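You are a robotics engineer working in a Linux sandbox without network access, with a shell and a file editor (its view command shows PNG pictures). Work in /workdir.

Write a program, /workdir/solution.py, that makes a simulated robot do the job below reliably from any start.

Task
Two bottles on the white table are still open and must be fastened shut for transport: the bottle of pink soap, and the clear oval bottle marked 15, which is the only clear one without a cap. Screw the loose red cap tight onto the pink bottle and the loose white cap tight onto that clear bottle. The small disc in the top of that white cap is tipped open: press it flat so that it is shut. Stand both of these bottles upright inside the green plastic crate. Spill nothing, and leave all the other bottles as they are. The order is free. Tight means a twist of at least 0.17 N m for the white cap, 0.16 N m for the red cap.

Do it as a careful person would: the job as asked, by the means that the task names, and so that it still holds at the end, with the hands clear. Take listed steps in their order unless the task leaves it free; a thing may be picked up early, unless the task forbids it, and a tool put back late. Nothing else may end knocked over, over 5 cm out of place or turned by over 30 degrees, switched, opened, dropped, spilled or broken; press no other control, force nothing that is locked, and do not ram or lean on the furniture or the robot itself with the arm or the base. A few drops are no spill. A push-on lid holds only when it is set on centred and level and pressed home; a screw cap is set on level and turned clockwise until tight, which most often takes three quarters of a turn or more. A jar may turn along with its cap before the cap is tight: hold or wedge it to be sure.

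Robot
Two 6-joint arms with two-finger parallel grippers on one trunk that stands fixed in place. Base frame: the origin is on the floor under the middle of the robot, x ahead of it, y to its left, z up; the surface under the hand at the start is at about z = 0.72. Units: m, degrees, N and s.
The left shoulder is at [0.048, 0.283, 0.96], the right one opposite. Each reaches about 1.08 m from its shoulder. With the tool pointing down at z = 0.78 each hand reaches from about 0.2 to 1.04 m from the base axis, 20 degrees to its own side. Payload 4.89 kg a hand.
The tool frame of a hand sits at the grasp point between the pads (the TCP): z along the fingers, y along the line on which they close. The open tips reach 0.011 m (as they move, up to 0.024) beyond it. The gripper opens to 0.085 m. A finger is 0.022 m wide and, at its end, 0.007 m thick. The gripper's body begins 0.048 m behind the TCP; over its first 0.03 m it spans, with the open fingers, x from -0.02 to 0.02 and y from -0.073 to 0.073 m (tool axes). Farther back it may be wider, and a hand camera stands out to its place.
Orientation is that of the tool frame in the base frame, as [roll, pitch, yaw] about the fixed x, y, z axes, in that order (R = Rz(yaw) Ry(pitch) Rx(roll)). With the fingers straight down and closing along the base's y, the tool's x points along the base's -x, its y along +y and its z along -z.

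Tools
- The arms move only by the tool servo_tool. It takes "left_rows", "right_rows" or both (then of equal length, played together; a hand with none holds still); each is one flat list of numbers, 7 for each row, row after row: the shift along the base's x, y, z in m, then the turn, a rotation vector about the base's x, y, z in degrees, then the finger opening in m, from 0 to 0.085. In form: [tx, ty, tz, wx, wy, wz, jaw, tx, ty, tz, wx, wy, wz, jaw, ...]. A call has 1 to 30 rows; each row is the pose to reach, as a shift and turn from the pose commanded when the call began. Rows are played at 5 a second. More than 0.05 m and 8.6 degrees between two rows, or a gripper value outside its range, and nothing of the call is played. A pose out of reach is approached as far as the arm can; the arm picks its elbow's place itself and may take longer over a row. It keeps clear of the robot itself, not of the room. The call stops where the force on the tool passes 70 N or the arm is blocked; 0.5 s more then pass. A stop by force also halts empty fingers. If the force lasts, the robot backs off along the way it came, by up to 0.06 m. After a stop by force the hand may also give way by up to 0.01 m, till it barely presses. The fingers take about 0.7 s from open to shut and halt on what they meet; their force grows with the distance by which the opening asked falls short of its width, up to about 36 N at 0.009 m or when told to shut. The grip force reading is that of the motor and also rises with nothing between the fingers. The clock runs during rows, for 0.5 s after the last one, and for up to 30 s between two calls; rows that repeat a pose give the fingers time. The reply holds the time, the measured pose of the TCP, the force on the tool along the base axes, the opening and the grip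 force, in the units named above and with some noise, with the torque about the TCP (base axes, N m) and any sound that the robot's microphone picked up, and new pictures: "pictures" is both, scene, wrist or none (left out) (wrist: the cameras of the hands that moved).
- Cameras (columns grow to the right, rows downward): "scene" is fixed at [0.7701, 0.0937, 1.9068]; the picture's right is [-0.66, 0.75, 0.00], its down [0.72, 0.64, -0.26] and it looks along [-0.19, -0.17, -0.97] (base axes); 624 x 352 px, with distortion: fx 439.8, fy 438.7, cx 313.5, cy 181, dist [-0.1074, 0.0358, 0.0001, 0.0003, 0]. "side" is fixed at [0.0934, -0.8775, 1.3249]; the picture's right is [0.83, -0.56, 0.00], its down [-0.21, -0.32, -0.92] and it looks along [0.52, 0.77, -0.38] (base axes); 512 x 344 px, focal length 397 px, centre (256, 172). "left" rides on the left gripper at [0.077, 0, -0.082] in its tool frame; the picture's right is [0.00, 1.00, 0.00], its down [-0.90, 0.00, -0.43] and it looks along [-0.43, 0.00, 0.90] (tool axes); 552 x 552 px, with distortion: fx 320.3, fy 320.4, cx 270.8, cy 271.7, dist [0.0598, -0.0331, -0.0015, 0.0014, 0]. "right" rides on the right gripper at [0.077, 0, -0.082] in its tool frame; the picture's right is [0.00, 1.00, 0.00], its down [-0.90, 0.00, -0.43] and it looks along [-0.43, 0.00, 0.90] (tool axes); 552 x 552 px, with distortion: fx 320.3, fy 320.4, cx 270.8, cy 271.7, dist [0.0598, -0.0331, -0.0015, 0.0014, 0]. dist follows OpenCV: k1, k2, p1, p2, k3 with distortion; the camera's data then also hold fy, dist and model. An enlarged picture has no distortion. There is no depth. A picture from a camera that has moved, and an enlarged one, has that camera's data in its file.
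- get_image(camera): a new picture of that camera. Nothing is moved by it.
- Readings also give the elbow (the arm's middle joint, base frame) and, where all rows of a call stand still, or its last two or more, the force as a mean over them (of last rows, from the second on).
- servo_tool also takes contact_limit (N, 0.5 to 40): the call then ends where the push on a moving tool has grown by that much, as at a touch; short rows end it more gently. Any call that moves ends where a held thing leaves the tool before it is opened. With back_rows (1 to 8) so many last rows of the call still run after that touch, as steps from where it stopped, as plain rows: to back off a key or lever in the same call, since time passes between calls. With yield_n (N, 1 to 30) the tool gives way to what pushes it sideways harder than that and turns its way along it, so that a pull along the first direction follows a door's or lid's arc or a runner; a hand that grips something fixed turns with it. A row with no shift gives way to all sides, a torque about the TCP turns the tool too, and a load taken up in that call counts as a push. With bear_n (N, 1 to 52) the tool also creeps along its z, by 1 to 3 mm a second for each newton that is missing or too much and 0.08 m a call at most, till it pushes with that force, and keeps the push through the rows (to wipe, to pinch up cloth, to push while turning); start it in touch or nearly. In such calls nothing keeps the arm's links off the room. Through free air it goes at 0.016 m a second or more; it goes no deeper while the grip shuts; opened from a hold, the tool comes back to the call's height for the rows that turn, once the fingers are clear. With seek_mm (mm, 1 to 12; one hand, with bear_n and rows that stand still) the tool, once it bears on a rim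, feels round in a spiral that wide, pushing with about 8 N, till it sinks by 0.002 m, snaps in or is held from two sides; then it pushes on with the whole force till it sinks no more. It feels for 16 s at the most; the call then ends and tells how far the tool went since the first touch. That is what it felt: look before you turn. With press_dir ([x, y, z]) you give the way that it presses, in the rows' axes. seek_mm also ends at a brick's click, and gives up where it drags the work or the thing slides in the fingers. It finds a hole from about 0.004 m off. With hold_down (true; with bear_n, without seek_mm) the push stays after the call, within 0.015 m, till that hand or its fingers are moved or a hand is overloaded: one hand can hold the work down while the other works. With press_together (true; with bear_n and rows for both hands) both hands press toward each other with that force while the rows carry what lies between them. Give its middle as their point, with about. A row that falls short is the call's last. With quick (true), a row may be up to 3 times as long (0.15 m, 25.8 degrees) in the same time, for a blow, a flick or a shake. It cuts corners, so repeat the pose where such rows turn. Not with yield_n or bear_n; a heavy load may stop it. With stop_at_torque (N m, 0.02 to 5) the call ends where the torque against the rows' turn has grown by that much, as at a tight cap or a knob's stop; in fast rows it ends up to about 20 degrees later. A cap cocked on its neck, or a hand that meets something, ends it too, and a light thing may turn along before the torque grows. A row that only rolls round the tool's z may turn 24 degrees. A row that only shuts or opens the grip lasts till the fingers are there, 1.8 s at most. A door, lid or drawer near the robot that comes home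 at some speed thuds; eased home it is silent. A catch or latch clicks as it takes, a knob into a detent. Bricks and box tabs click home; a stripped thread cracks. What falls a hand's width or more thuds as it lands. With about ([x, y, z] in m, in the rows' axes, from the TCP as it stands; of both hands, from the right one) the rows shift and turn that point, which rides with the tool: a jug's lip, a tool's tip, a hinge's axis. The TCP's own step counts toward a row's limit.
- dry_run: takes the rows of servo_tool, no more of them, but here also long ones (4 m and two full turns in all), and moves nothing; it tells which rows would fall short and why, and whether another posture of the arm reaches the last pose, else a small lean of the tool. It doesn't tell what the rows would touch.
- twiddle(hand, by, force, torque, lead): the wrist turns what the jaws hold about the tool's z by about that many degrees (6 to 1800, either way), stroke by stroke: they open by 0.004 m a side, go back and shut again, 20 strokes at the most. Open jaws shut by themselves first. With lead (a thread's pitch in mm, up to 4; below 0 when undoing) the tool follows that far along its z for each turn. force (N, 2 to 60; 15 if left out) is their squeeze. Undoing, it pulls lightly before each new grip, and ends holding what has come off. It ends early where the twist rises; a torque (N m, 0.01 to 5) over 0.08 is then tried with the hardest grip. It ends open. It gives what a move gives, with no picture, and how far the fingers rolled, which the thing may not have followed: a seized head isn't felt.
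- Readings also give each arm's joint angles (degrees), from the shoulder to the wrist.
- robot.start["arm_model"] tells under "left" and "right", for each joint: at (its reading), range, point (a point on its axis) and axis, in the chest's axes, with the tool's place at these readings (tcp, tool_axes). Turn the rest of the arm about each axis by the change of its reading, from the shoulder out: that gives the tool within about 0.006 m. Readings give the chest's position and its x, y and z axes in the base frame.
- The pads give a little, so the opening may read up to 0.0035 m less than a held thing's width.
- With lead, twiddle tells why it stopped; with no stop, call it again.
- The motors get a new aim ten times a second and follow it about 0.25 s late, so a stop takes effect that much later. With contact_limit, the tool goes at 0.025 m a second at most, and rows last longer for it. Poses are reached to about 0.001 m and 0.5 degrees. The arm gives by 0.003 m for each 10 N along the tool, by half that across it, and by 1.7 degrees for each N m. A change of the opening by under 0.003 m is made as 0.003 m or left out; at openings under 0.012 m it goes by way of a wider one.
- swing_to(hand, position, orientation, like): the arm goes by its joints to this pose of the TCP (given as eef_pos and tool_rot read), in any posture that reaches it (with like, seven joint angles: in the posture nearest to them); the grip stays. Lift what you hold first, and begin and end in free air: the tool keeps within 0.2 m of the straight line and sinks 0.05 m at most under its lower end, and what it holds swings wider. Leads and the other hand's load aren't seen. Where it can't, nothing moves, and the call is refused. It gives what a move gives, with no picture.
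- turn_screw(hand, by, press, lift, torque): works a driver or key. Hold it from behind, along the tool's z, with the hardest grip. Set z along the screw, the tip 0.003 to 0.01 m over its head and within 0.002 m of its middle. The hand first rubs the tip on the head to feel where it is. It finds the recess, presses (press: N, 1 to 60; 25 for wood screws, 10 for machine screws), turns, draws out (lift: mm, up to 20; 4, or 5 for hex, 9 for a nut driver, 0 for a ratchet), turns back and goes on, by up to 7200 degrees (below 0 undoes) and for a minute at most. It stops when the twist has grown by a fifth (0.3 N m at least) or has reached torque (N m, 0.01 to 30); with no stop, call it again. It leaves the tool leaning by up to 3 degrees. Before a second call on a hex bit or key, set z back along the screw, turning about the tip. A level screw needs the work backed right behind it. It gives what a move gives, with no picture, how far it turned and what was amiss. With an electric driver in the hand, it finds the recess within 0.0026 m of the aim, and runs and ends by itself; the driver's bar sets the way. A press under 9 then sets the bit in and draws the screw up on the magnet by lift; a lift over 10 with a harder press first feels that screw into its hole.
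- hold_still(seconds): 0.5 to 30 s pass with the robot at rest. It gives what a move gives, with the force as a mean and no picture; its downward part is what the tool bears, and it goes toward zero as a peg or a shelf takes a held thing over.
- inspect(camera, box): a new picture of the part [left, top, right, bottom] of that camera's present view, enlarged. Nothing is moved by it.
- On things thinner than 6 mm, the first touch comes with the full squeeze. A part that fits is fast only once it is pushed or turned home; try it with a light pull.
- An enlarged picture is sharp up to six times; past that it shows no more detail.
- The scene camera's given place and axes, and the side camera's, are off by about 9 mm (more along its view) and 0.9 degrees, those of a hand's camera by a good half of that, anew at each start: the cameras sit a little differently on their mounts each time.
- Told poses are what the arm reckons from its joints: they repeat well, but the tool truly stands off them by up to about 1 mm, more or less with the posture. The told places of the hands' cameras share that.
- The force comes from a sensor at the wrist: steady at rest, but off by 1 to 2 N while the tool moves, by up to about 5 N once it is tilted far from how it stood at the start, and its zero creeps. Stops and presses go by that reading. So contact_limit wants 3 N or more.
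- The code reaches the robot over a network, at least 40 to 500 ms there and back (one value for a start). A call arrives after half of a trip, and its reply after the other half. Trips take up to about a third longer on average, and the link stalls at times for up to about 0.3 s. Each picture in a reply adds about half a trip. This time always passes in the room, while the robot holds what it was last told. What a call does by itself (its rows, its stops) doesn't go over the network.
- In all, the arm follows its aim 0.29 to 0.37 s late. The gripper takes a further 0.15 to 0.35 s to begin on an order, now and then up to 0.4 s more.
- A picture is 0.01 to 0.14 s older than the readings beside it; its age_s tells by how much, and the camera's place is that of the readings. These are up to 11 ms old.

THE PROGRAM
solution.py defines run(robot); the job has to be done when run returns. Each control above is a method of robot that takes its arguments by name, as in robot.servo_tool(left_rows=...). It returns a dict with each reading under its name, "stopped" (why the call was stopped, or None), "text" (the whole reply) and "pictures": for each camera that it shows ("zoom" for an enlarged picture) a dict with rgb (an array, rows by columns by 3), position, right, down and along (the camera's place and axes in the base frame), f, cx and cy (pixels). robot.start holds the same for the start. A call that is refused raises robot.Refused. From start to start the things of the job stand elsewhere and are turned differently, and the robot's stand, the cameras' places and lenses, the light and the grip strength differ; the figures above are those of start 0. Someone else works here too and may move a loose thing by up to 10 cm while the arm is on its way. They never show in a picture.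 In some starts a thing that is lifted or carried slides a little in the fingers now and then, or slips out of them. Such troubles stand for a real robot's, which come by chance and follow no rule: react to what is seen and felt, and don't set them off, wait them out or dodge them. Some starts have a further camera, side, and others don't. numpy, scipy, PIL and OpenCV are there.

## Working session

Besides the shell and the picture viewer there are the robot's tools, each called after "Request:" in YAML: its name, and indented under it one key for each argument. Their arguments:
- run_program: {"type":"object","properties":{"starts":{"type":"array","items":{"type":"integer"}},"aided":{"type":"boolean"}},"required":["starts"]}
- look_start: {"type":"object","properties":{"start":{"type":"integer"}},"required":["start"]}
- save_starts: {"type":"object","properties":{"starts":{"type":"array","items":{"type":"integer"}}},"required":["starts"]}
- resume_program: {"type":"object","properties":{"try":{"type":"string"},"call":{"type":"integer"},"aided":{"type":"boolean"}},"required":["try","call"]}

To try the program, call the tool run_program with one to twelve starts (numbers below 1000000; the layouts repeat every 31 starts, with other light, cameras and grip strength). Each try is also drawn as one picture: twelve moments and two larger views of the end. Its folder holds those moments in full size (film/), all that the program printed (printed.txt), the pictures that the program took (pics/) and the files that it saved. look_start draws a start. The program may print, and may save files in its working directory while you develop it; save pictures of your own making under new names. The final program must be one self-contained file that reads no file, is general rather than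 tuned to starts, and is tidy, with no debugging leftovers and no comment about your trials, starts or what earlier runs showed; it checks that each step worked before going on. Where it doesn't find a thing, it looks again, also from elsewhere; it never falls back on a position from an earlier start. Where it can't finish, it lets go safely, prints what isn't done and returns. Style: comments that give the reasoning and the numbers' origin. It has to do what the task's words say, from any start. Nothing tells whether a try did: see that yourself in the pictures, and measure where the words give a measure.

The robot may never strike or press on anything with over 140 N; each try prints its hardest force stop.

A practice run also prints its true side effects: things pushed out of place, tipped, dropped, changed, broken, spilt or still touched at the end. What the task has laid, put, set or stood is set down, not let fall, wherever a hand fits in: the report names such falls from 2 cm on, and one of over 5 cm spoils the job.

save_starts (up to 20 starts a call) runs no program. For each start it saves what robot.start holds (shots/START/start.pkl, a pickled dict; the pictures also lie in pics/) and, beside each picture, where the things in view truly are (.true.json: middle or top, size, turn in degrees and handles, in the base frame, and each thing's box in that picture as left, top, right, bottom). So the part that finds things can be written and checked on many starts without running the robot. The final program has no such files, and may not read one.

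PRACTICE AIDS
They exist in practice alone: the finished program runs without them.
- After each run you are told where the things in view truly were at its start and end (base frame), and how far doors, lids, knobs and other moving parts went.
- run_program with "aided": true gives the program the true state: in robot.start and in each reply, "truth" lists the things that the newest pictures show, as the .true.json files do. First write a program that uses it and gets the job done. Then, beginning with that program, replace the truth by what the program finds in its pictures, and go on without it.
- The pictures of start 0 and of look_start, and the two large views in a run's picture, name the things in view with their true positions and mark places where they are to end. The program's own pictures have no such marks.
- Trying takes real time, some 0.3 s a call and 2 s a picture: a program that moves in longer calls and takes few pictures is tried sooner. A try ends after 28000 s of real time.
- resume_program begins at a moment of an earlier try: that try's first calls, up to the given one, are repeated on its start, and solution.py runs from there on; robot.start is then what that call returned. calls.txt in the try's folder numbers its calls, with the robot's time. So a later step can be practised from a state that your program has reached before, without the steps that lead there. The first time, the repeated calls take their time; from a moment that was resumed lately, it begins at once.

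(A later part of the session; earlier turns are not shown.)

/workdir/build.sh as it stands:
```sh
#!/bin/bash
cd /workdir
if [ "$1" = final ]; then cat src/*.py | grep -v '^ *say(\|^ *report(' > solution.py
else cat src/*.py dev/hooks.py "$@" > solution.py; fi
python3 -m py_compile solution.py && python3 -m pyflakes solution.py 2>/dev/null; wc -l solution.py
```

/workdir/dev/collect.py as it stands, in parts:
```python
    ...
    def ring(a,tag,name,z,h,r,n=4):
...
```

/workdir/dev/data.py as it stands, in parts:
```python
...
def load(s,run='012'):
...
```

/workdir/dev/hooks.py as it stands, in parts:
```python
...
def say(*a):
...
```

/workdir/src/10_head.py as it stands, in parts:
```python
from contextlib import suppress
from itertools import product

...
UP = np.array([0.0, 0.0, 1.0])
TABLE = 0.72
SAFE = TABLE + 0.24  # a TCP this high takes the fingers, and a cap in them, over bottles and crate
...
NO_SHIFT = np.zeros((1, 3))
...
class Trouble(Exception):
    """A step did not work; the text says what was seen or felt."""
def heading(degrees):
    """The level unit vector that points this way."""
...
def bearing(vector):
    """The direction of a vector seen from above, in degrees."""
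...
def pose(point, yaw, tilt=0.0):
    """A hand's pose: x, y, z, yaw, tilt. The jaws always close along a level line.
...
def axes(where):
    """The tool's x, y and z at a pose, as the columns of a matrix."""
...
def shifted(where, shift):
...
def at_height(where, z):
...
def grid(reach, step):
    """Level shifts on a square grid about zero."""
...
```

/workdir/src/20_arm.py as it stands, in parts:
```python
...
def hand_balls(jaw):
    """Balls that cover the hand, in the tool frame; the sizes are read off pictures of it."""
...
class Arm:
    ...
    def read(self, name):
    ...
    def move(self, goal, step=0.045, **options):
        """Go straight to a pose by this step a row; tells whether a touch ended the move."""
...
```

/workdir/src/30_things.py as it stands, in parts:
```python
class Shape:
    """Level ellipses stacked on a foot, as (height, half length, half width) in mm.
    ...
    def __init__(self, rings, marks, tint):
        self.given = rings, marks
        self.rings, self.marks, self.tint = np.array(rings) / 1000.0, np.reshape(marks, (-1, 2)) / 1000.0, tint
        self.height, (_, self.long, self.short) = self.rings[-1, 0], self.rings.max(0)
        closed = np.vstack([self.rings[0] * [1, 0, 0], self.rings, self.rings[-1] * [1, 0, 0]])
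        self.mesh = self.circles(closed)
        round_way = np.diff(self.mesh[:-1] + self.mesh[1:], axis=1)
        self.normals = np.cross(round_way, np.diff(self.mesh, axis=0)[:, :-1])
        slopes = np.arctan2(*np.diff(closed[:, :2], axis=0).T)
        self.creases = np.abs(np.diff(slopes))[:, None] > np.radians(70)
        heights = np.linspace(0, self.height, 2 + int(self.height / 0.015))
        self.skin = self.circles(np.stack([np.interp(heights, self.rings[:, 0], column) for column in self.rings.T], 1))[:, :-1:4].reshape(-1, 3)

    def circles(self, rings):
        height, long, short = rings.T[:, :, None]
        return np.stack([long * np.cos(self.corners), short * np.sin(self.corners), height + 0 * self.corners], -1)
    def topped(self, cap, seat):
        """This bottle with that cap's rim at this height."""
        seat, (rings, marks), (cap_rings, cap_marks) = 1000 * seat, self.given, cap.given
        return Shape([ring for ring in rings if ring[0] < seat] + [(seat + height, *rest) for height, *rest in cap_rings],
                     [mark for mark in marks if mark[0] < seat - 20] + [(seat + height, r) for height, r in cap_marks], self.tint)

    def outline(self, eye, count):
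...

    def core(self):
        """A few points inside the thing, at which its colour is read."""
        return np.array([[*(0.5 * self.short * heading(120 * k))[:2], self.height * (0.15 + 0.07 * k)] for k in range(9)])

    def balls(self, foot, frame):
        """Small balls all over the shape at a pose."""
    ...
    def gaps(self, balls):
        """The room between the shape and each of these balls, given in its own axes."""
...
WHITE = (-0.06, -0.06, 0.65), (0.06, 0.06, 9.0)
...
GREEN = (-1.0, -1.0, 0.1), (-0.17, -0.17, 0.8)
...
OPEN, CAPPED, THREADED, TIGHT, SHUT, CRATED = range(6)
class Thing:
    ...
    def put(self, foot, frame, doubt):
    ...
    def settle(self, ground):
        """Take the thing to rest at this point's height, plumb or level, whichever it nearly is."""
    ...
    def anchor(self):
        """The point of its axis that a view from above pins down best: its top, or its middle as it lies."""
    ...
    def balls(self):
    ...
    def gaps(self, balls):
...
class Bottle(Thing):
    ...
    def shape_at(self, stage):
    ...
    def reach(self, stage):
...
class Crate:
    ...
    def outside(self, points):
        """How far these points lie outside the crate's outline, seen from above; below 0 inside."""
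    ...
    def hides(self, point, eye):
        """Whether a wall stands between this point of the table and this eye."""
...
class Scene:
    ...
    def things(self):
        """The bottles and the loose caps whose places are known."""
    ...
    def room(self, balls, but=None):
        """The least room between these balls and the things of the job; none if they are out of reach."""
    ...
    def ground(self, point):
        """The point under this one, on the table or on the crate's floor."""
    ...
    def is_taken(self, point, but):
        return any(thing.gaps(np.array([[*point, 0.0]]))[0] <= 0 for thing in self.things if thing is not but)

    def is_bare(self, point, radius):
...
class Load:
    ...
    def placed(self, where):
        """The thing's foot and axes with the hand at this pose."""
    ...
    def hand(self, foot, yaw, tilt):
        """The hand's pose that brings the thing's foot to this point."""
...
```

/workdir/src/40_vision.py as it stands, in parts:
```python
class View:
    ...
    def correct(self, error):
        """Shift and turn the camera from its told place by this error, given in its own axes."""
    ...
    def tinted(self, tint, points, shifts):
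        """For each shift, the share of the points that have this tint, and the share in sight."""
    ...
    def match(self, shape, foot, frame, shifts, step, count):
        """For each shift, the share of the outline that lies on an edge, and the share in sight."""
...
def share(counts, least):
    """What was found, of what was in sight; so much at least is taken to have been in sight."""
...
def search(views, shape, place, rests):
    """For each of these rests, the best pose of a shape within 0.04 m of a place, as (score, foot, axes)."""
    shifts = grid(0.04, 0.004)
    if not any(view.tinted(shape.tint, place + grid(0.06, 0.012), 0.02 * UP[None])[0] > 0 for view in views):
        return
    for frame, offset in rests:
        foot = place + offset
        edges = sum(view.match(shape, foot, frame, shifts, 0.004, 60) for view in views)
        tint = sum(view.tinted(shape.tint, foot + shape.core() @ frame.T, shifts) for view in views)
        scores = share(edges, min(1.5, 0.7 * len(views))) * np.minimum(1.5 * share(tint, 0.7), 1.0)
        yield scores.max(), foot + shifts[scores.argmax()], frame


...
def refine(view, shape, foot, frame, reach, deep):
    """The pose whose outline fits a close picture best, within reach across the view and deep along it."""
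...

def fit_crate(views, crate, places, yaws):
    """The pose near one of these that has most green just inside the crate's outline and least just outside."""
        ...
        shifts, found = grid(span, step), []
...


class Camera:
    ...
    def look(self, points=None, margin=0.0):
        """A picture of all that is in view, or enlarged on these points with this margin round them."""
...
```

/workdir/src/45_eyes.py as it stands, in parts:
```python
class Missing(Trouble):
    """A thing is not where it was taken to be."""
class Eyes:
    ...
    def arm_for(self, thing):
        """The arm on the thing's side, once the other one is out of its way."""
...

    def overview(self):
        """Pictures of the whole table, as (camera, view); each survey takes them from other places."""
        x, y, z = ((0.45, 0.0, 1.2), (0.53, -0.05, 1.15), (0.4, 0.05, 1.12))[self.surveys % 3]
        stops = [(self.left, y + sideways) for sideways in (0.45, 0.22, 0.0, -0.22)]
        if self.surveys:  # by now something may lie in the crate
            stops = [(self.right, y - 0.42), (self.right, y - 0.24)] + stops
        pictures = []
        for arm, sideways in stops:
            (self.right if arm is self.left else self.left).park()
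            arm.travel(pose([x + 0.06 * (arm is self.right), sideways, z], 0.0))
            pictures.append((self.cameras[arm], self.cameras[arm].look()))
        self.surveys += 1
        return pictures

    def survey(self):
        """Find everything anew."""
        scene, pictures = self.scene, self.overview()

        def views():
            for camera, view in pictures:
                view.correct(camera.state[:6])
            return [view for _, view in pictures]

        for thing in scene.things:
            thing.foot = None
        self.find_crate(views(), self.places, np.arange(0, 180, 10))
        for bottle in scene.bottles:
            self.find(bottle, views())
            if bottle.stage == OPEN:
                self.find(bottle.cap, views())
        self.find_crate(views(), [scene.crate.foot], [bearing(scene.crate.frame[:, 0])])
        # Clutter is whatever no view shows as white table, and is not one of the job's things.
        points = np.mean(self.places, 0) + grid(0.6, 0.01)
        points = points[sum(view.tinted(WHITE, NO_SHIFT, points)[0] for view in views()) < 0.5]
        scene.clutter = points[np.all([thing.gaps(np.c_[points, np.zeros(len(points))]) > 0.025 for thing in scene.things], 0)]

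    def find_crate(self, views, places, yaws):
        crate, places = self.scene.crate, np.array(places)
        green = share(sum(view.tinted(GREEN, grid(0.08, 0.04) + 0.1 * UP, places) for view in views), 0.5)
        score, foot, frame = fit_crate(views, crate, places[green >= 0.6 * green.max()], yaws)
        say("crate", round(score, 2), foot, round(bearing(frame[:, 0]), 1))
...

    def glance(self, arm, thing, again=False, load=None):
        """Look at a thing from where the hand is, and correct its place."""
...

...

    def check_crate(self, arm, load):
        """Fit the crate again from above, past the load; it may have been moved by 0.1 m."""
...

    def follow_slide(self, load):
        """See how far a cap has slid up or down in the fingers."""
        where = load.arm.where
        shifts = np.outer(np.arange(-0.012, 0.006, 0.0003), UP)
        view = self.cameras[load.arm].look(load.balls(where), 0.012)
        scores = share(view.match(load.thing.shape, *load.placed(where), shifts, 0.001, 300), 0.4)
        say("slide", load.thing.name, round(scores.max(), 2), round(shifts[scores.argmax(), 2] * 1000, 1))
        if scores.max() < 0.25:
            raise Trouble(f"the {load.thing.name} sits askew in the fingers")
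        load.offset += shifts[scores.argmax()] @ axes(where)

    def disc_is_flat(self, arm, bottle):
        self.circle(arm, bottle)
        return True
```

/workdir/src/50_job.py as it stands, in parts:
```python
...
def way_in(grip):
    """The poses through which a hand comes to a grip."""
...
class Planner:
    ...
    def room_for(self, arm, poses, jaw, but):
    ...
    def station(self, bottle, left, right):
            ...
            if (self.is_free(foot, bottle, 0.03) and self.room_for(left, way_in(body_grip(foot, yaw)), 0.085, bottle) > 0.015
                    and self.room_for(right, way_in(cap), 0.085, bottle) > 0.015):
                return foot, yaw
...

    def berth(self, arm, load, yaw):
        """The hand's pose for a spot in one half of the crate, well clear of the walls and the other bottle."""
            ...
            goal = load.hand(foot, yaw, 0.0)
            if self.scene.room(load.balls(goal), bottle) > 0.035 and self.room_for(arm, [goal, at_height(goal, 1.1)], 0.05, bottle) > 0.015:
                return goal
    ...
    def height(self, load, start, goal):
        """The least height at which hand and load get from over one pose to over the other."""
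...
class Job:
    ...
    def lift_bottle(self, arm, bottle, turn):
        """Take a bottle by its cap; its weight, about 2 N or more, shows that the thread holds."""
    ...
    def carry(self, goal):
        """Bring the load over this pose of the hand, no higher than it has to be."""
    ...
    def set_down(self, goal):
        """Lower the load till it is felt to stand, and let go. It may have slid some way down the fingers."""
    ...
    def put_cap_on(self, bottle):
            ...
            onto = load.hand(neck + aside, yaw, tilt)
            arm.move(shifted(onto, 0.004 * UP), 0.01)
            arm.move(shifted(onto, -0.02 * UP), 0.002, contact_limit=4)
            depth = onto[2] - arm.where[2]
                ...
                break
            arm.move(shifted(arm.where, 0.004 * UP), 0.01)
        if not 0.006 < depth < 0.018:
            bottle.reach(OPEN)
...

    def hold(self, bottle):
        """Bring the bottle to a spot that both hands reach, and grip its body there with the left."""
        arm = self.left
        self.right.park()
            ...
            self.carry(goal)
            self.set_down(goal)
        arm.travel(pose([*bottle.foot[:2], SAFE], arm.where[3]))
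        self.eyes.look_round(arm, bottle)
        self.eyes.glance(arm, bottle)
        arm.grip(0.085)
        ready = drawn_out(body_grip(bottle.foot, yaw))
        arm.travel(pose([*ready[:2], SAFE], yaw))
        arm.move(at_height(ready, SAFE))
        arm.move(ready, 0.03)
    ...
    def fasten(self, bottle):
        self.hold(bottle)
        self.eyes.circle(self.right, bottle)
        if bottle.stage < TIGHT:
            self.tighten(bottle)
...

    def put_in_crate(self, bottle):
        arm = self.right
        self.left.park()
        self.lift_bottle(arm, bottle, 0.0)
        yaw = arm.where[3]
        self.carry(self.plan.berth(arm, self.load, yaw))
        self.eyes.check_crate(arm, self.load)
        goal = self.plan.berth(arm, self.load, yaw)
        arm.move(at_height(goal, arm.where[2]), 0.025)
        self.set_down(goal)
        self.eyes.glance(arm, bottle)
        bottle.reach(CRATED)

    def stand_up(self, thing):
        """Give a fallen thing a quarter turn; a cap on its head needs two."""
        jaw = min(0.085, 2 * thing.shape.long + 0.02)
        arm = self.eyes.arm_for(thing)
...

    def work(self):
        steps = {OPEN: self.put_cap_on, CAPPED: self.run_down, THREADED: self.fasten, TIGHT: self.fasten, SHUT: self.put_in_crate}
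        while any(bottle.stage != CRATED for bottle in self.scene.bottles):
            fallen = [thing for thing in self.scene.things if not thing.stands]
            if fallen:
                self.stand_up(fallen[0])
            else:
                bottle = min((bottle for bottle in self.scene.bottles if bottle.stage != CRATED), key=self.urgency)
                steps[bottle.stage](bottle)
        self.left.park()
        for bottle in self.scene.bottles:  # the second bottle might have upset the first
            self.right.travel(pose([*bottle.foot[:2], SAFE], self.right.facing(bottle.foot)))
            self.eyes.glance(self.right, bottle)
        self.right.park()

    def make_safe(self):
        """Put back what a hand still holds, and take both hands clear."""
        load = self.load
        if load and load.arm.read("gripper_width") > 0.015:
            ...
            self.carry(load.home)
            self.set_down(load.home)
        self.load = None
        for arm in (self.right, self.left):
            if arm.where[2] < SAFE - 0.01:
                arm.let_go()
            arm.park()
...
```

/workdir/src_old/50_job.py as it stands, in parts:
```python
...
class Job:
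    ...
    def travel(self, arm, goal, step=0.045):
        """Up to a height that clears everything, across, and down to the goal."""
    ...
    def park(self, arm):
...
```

View /workdir/dev/m1.png

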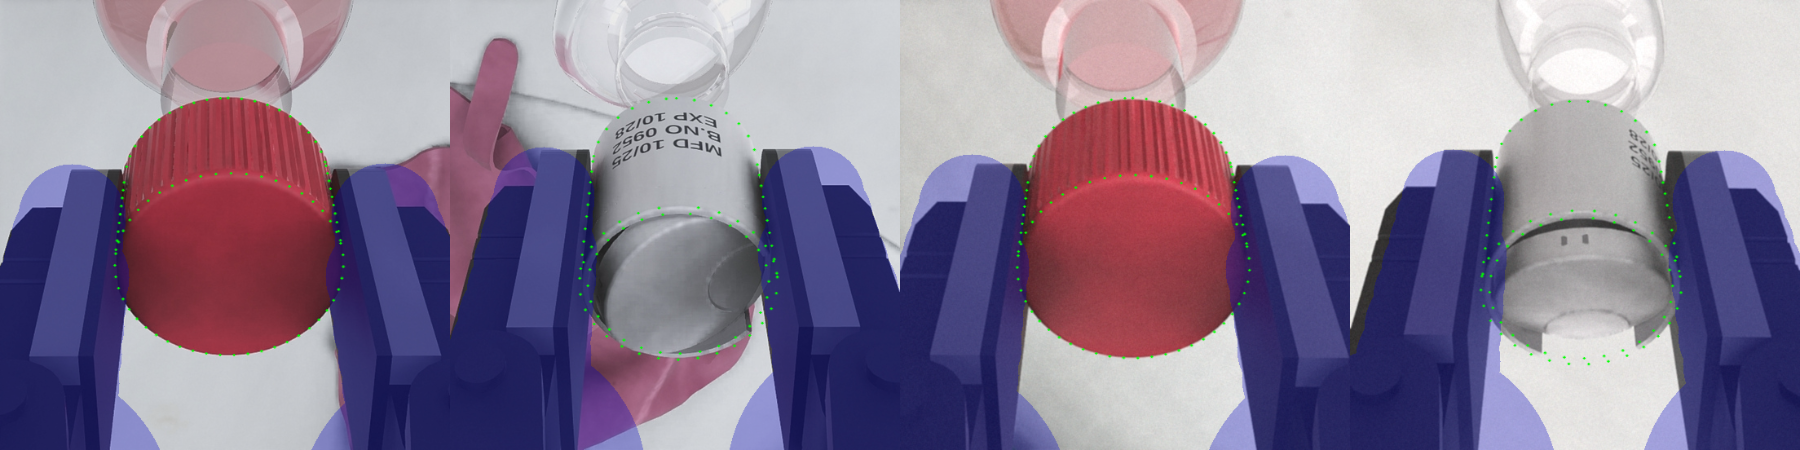

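```bash
cd /workdir; grep -n -i "click\|sound\|heard" runs/017_start111/trace.txt | cut -c1-400 | head; python3 - <<'E'
import re
def sub(path, old, new):
    s=open(path).read(); assert s.count(old)==1,(path,old,s.count(old)); open(path,'w').write(s.replace(old,new))
p='src/30_things.py'
sub(p,'''[:, :-1:4].reshape(-1, 3)
''','''[:, :-1:4].reshape(-1, 3)
        # A few points inside the thing, at which its colour is read.
        self.core = np.array([0.5 * self.short * heading(120 * k) + self.height * (0.15 + 0.07 * k) * UP for k in range(9)])
''')
sub(p,'''        """This bottle with that cap's rim at this height."""
        seat, (rings, marks), (cap_rings, cap_marks) = 1000 * seat, self.given, cap.given
        return Shape([ring for ring in rings if ring[0] < seat] + [(seat + height, *rest) for height, *rest in cap_rings],
                     [mark for mark in marks if mark[0] < seat - 20] + [(seat + height, r) for height, r in cap_marks], self.tint)
''','''        """This bottle with that cap's rim at this height. Its colour is read on the cap, which is opaque."""
        rim, (rings, marks), (cap_rings, cap_marks) = 1000 * seat, self.given, cap.given
        shape = Shape([ring for ring in rings if ring[0] < rim] + [(rim + height, *rest) for height, *rest in cap_rings],
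                      [mark for mark in marks if mark[0] < rim - 20] + [(rim + height, r) for height, r in cap_marks], cap.tint)
        shape.core = cap.core + seat * UP
        return shape
''')
sub(p,'''    def core(self):
        """A few points inside the thing, at which its colour is read."""
        return np.array([[*(0.5 * self.short * heading(120 * k))[:2], self.height * (0.15 + 0.07 * k)] for k in range(9)])

''','')
sub(p,'''        return any(thing.gaps(np.array([[*point, 0.0]]))[0] <= 0 for thing in self.things if thing is not but)
''','''        """Whether this point is too near another thing, or the crate's wall, to be the middle of anything."""
        return self.room(np.array([[*point, 0.008]]), but) < 0
''')
p='src/40_vision.py'
sub(p,'''    if not any(view.tinted(shape.tint, place + grid(0.06, 0.012), 0.02 * UP[None])[0] > 0 for view in views):
        return
    for frame, offset in rests:
        foot = place + offset
        edges = sum(view.match(shape, foot, frame, shifts, 0.004, 60) for view in views)
        tint = sum(view.tinted(shape.tint, foot + shape.core() @ frame.T, shifts) for view in views)
        scores = share(edges, min(1.5, 0.7 * len(views))) * np.minimum(1.5 * share(tint, 0.7), 1.0)
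        yield scores.max(), foot + shifts[scores.argmax()], frame
''','''    for frame, offset in rests if views else []:
        foot = place + offset
        tint = share(sum(view.tinted(shape.tint, foot + shape.core @ frame.T, shifts) for view in views), 0.7)
        if tint.max() > 0.3:
            edges = share(sum(view.match(shape, foot, frame, shifts, 0.004, 60) for view in views), min(1.5, 0.7 * len(views)))
            scores = edges * np.minimum(1.25 * tint, 1.0)
            yield scores.max(), foot + shifts[scores.argmax()], frame
''')
p='src/45_eyes.py'
s=open(p).read()
a=s.index('    def overview(self):'); b=s.index('    def glance(self')
s=s[:a]+'''    def overview(self):
        """Pictures of the whole table, as (camera, view); each survey takes them from other places."""
        x, y, z = ((0.45, 0.0, 1.2), (0.5, 0.04, 1.15), (0.4, -0.02, 1.12))[self.surveys % 3]
        stops = [(self.left, y + sideways) for sideways in (0.45, 0.22, 0.0, -0.22)]
        if self.surveys:  # by now something may lie in the crate
            stops = [(self.right, y - 0.44), (self.right, y - 0.24)] + stops
        self.surveys += 1
        pictures = []
        for arm, sideways in stops:
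            (self.right if arm is self.left else self.left).park()
            arm.travel(pose([x + 0.1 * (arm is self.right), sideways, z], 0.0))
            pictures.append((self.cameras[arm], self.cameras[arm].look()))
        return pictures

    def survey(self):
        """Find everything anew."""
        scene, pictures = self.scene, self.overview()

        def views():
            for camera, view in pictures:
                view.correct(camera.state[:6])
            return [view for _, view in pictures]

        last_seen = {thing: [(thing.foot, thing.frame)] for thing in scene.things}
        for thing in last_seen:
            thing.foot = None
        self.find_crate(views(), self.places, np.arange(0, 180, 10))
        for bottle in scene.bottles:
            self.find(bottle, chain(last_seen.get(bottle, []), self.likely_poses(bottle, views())))
            if bottle.stage == OPEN:
                self.find(bottle.cap, chain(last_seen.get(bottle.cap, []), self.likely_poses(bottle.cap, views())))
        self.find_crate(views(), [scene.crate.foot], [bearing(scene.crate.frame[:, 0])])
        # Clutter is whatever no view shows as white table, and is not one of the job's things.
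        points = np.mean(self.places, 0) + grid(0.6, 0.01)
        points = points[sum(view.tinted(WHITE, NO_SHIFT, points)[0] for view in views()) < 0.5]
        scene.clutter = points[np.all([thing.gaps(np.c_[points, np.zeros(len(points))]) > 0.025 for thing in scene.things], 0)]

    def find_crate(self, views, places, yaws):
        crate, places = self.scene.crate, np.array(places)
        green = share(sum(view.tinted(GREEN, grid(0.08, 0.04) + 0.1 * UP, places) for view in views), 0.5)
        score, foot, frame = fit_crate(views, crate, places[green >= 0.6 * green.max()], yaws)
        say("crate", round(score, 2), foot, round(bearing(frame[:, 0]), 1))
        if score < 0.35:
            raise Missing("the green crate was not found")
        crate.foot, crate.frame = foot, frame

    def check_crate(self):
        """Fit the crate again from above; it may have been moved by 0.1 m."""
        arm, crate, views = self.right, self.scene.crate, []
        self.left.park()
        for sideways in (0.1, -0.1):
            arm.travel(pose([crate.foot[0] - 0.07, crate.foot[1] + sideways, 1.17], 0.0))
            views.append(self.cameras[arm].look())
        self.find_crate(views, crate.foot + grid(0.084, 0.084), bearing(crate.frame[:, 0]) + np.arange(-30, 31, 10))

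    def likely_poses(self, thing, views):
        """The poses at which the overview shows something like this thing, the likeliest first."""
        scene, found = self.scene, []
        rests = thing.shape.rests(lying=False) + (thing.shape.rests(lying=True) if self.surveys > 1 else [])
        for place in map(scene.ground, self.places):
            found += search([view for view in views if not scene.crate.hides(place, view.eye)], thing.shape, place, rests)
        for score, foot, frame in sorted(found, key=lambda entry: -entry[0]):
            if score > 0.15:
                say("likely", thing.name, round(score, 2))
                yield foot, frame

    def find(self, thing, poses):
        """Look at these poses from close by, up to five of them, till the thing is at one."""
        tried = []
        for foot, frame in poses:
            thing.put(foot, frame, 0.007)
            thing.settle(self.scene.ground(thing.middle))
            if len(tried) == 5:
                break
            if not self.scene.is_taken(thing.middle, thing) and all(np.linalg.norm(thing.anchor - other) > 0.01 for other in tried):
                tried.append(thing.anchor)
                say("candidate", thing.name, thing.foot, thing.frame[:, 2].round(2))
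                with suppress(Missing):
                    return self.confirm(thing)
        thing.foot = None
        raise Missing(f"the {thing.name} was not found")

    def confirm(self, thing):
        """Look at a thing from three sides, and see what state it is in."""
        views = self.circle(self.arm_for(thing), thing)
        if isinstance(thing, Bottle):
            bare, capped = (fit(views, thing.shape_at(stage), thing) for stage in (OPEN, max(thing.stage, CAPPED)))
            say("bare", bare, "capped", capped)
            if thing.stage == OPEN and capped > bare:
                raise Missing("this bottle has a cap, so it is one of the others")
            if thing.stage == CAPPED and bare > capped:
                thing.reach(OPEN)
            if thing.stage >= SHUT:
                thing.reach(CRATED if thing.stands and self.scene.crate.outside(thing.foot) < 0 else SHUT)

    def circle(self, arm, thing):
        """Views of a thing from three sides, which pin it down whatever the camera's error."""
        camera, facing, views = self.cameras[arm], arm.facing(thing.anchor), []
        side = 1 if arm.where[3] > arm.facing(arm.where) else -1
        known = camera.state.copy(), camera.doubt.copy()
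        try:
            for turn in (120, 0, -120):
                arm.travel(pose([*thing.anchor[:2], SAFE + 0.01], facing + side * turn))
                views.append(self.glance(arm, thing, again=bool(views)))
            for view in views:
                view.correct(camera.state[:6])
            say("circle", fit(views, thing.shape, thing))
            if fit(views, thing.shape, thing) < 0.3:
                raise Missing(f"the views of the {thing.name} do not agree")
        except Missing:
            camera.state, camera.doubt = known  # a mistaken thing teaches nothing about the camera
            raise
        camera.learnt = True
        return views

'''+s[b:]
a=s.index('    def check_crate(self, arm, load):'); b=s.index('    def disc_is_flat')
s=s[:a]+'''    def follow_slide(self, load):
        """See how a cap sits in the fingers: it may slide along them, and they close up to 2 mm off centre."""
        where = load.arm.where
        shifts = np.array([high * UP + aside * axes(where)[:, 1]
                           for high in np.arange(-0.012, 0.006, 0.0003) for aside in np.arange(-0.003, 0.003, 0.00015)])
        view = self.cameras[load.arm].look(load.balls(where), 0.012)
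        scores = share(view.match(load.thing.shape, *load.placed(where), shifts, 0.0005, 300), 0.4)
        say("slide", load.thing.name, round(scores.max(), 2), (shifts[scores.argmax()] @ axes(where) * 1000).round(1))
        if scores.max() < 0.25:
            raise Trouble(f"the {load.thing.name} sits askew in the fingers")
        load.offset += shifts[scores.argmax()] @ axes(where)

'''+s[b:]
open(p,'w').write(s)
sub('src/40_vision.py','''def fit_crate(''','''def fit(views, shape, thing):
    """How well a shape fits these views, on average, within 2 mm of a thing's pose."""
    return np.mean([refine(view, shape, thing.foot, thing.frame, 0.002, 0.003)[0] for view in views])


def fit_crate(''')
sub('src/10_head.py','import product','import chain, product')
p='src/50_job.py'
sub(p,'''self.room_for(right, way_in(cap), 0.085, bottle) > 0.015):''','''self.room_for(right, [*way_in(cap), at_height(cap, OVER_RIM)], 0.085, bottle) > 0.015):''')
sub(p,'''[goal, at_height(goal, 1.1)]''','''[goal, at_height(goal, OVER_RIM)]''')
sub('src/10_head.py','PARK =','OVER_RIM = TABLE + 0.39  # a TCP this high takes a bottle, held by its cap, over the crate\'s rim\nPARK =')
sub(p,'''            arm.move(shifted(onto, 0.004 * UP), 0.01)
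            arm.move(shifted(onto, -0.02''','''            for height in (0.006, 0.003):  # the second step takes up what the first one missed
                arm.move(shifted(onto, height * UP), 0.01)
            arm.move(shifted(onto, -0.02''')
sub(p,'''            arm.move(shifted(arm.where, 0.004 * UP), 0.01)
        if not''','''            arm.move(shifted(arm.where, 0.008 * UP), 0.01)
        if not''')
sub(p,'''    def hold(self, bottle):
        """Bring the bottle to a spot that both hands reach, and grip its body there with the left."""
''','''    def bring_to_station(self, bottle):
        """Stand the bottle where both hands reach it; tell the yaw at which the left one can hold it there."""
''')
sub(p,'''            self.set_down(goal)
        arm.travel(pose([*bottle.foot[:2], SAFE], arm.where[3]))
''','''            self.set_down(goal)
        return yaw

    def hold(self, bottle):
        """Grip the bottle's body with the left hand."""
        arm, yaw = self.left, self.bring_to_station(bottle)
        arm.travel(pose([*bottle.foot[:2], SAFE], yaw))
''')
sub(p,'''        self.eyes.circle(self.right, bottle)
        if bottle.stage''','''        if not self.eyes.cameras[self.right].learnt:
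            self.eyes.circle(self.right, bottle)
        if bottle.stage''')
s=open(p).read()
a=s.index('    def put_in_crate('); b=s.index('    def stand_up(')
s=s[:a]+'''    def put_in_crate(self, bottle):
        arm = self.right
        if arm.balls(pose([*bottle.foot[:2], OVER_RIM], arm.facing(bottle.foot)), hand_balls(0.05)) is None:
            self.bring_to_station(bottle)
        self.eyes.check_crate()
        self.lift_bottle(arm, bottle, 0.0)
        goal = self.plan.berth(arm, self.load, arm.where[3])
        self.carry(goal)
        # The rim and the other bottle's top are within 0.04 m under the load: feel the way past them.
        if arm.move(shifted(arm.where, -0.04 * UP), 0.005, contact_limit=5):
            raise Trouble(f"the {bottle.name} met something on its way into the crate")
        self.set_down(goal)
        self.eyes.glance(arm, bottle)
        bottle.reach(CRATED)

'''+s[b:]
a=s.index('    def work('); b=s.index('    def make_safe(')
s=s[:a]+'''    def work(self):
        steps = {OPEN: self.put_cap_on, CAPPED: self.run_down, THREADED: self.fasten, TIGHT: self.fasten, SHUT: self.put_in_crate}
        for _ in range(14):  # four steps a bottle, and some to spare for what has fallen
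            fallen = [thing for thing in self.scene.things if not thing.stands]
            waiting = [bottle for bottle in self.scene.bottles if bottle.stage != CRATED]
            if fallen:
                self.stand_up(fallen[0])
            elif waiting:
                bottle = min(waiting, key=self.urgency)
                steps[bottle.stage](bottle)
        self.eyes.check_crate()
        for bottle in self.scene.bottles:  # the second bottle might have upset the first
            self.eyes.confirm(bottle)
            if bottle.stage != CRATED:
                raise Trouble(f"the {bottle.name} does not stand in the crate")
        self.make_safe()

'''+s[b:]
sub2=lambda s,o,n:(s.replace(o,n) if s.count(o)==1 else 1/0)
s=sub2(s,'''            self.set_down(load.home)
        self.load = None
''','''            self.set_down(load.home)
        elif load:
            load.thing.put(*load.placed(load.arm.where), 0.007)
        self.load = None
''')
open(p,'w').write(s)
E
./build.sh; cd dev; cat t8.py | head -40
```

```text
256:#186 299.8 right n9 [-0.0001, -0.0004, -0.0246, -0.001, -0.1, 0.0705, 0.0] {'contact_limit': 4} -> [0.5828, 0.2799, 0.9089] [-179.8, 0.3, 179.9] F[-0.1, -0.3, 1.0] T[-0.02, -0.04, 0.0] w0.0 ['heard: thud', "stopped in row 9 (right hand): the force on the tool changed by as much as was asked; the commanded pose now lies on the row's line, as far along as the tool got"]
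1338 solution.py
from h import *
ims=[]; lab=[]
CP={'pink bottle':('pink soap bottle',PINK_BOTTLE,RED_CAP,'red cap',0.1295),'oval bottle':('oil bottle',OVAL_BOTTLE,WHITE_CAP,'white cap',0.138)}
for s in (101,103,105,106,109,110):
    print(s)
    for d in load(s,'016'):
        if not d['tag'].endswith('capped'): continue
        nm,body,cap,cn,seat=CP[d['tag'][7:-7]]; t=d['truth'][nm]; f=tfoot(t); v=mkview(d); fr=upright(t['yaw'])
        a=refine(v,cap,f+seat*UP,np.eye(3),0.015); whole=body.topped(cap,seat); b=refine(v,whole,f,fr,0.015); c=refine(v,body,f,fr,0.015)
        side=d['rot'][2,2]>-0.7
        if s in (101,105): print(f"  {d['side'][0]} {nm[:4]} z{d['pos'][2]:.2f} {'S' if side else ' '} cap q{a[0]:.2f} t{a[3]:.1f} {((a[1]-f-seat*UP)*1000).round(1)} whole q{b[0]:.2f} t{b[3]:.1f} {((b[1]-f)*1000).round(1)} yaw{wrap(2*(bearing(b[2][:,0])-t['yaw']))/2:.0f} open q{c[0]:.2f}")
        else: print(f"{nm[0]}{'S' if side else ''}{a[0]:.2f}/{b[0]:.2f}/{c[0]:.2f}",end=' ')
        if s==105: ims.append(draw(v,whole,b[1],b[2],draw(v,cap,a[1],col=(0,0,255)),n=150))
montage(ims,'m1.png',6,0.55)
```

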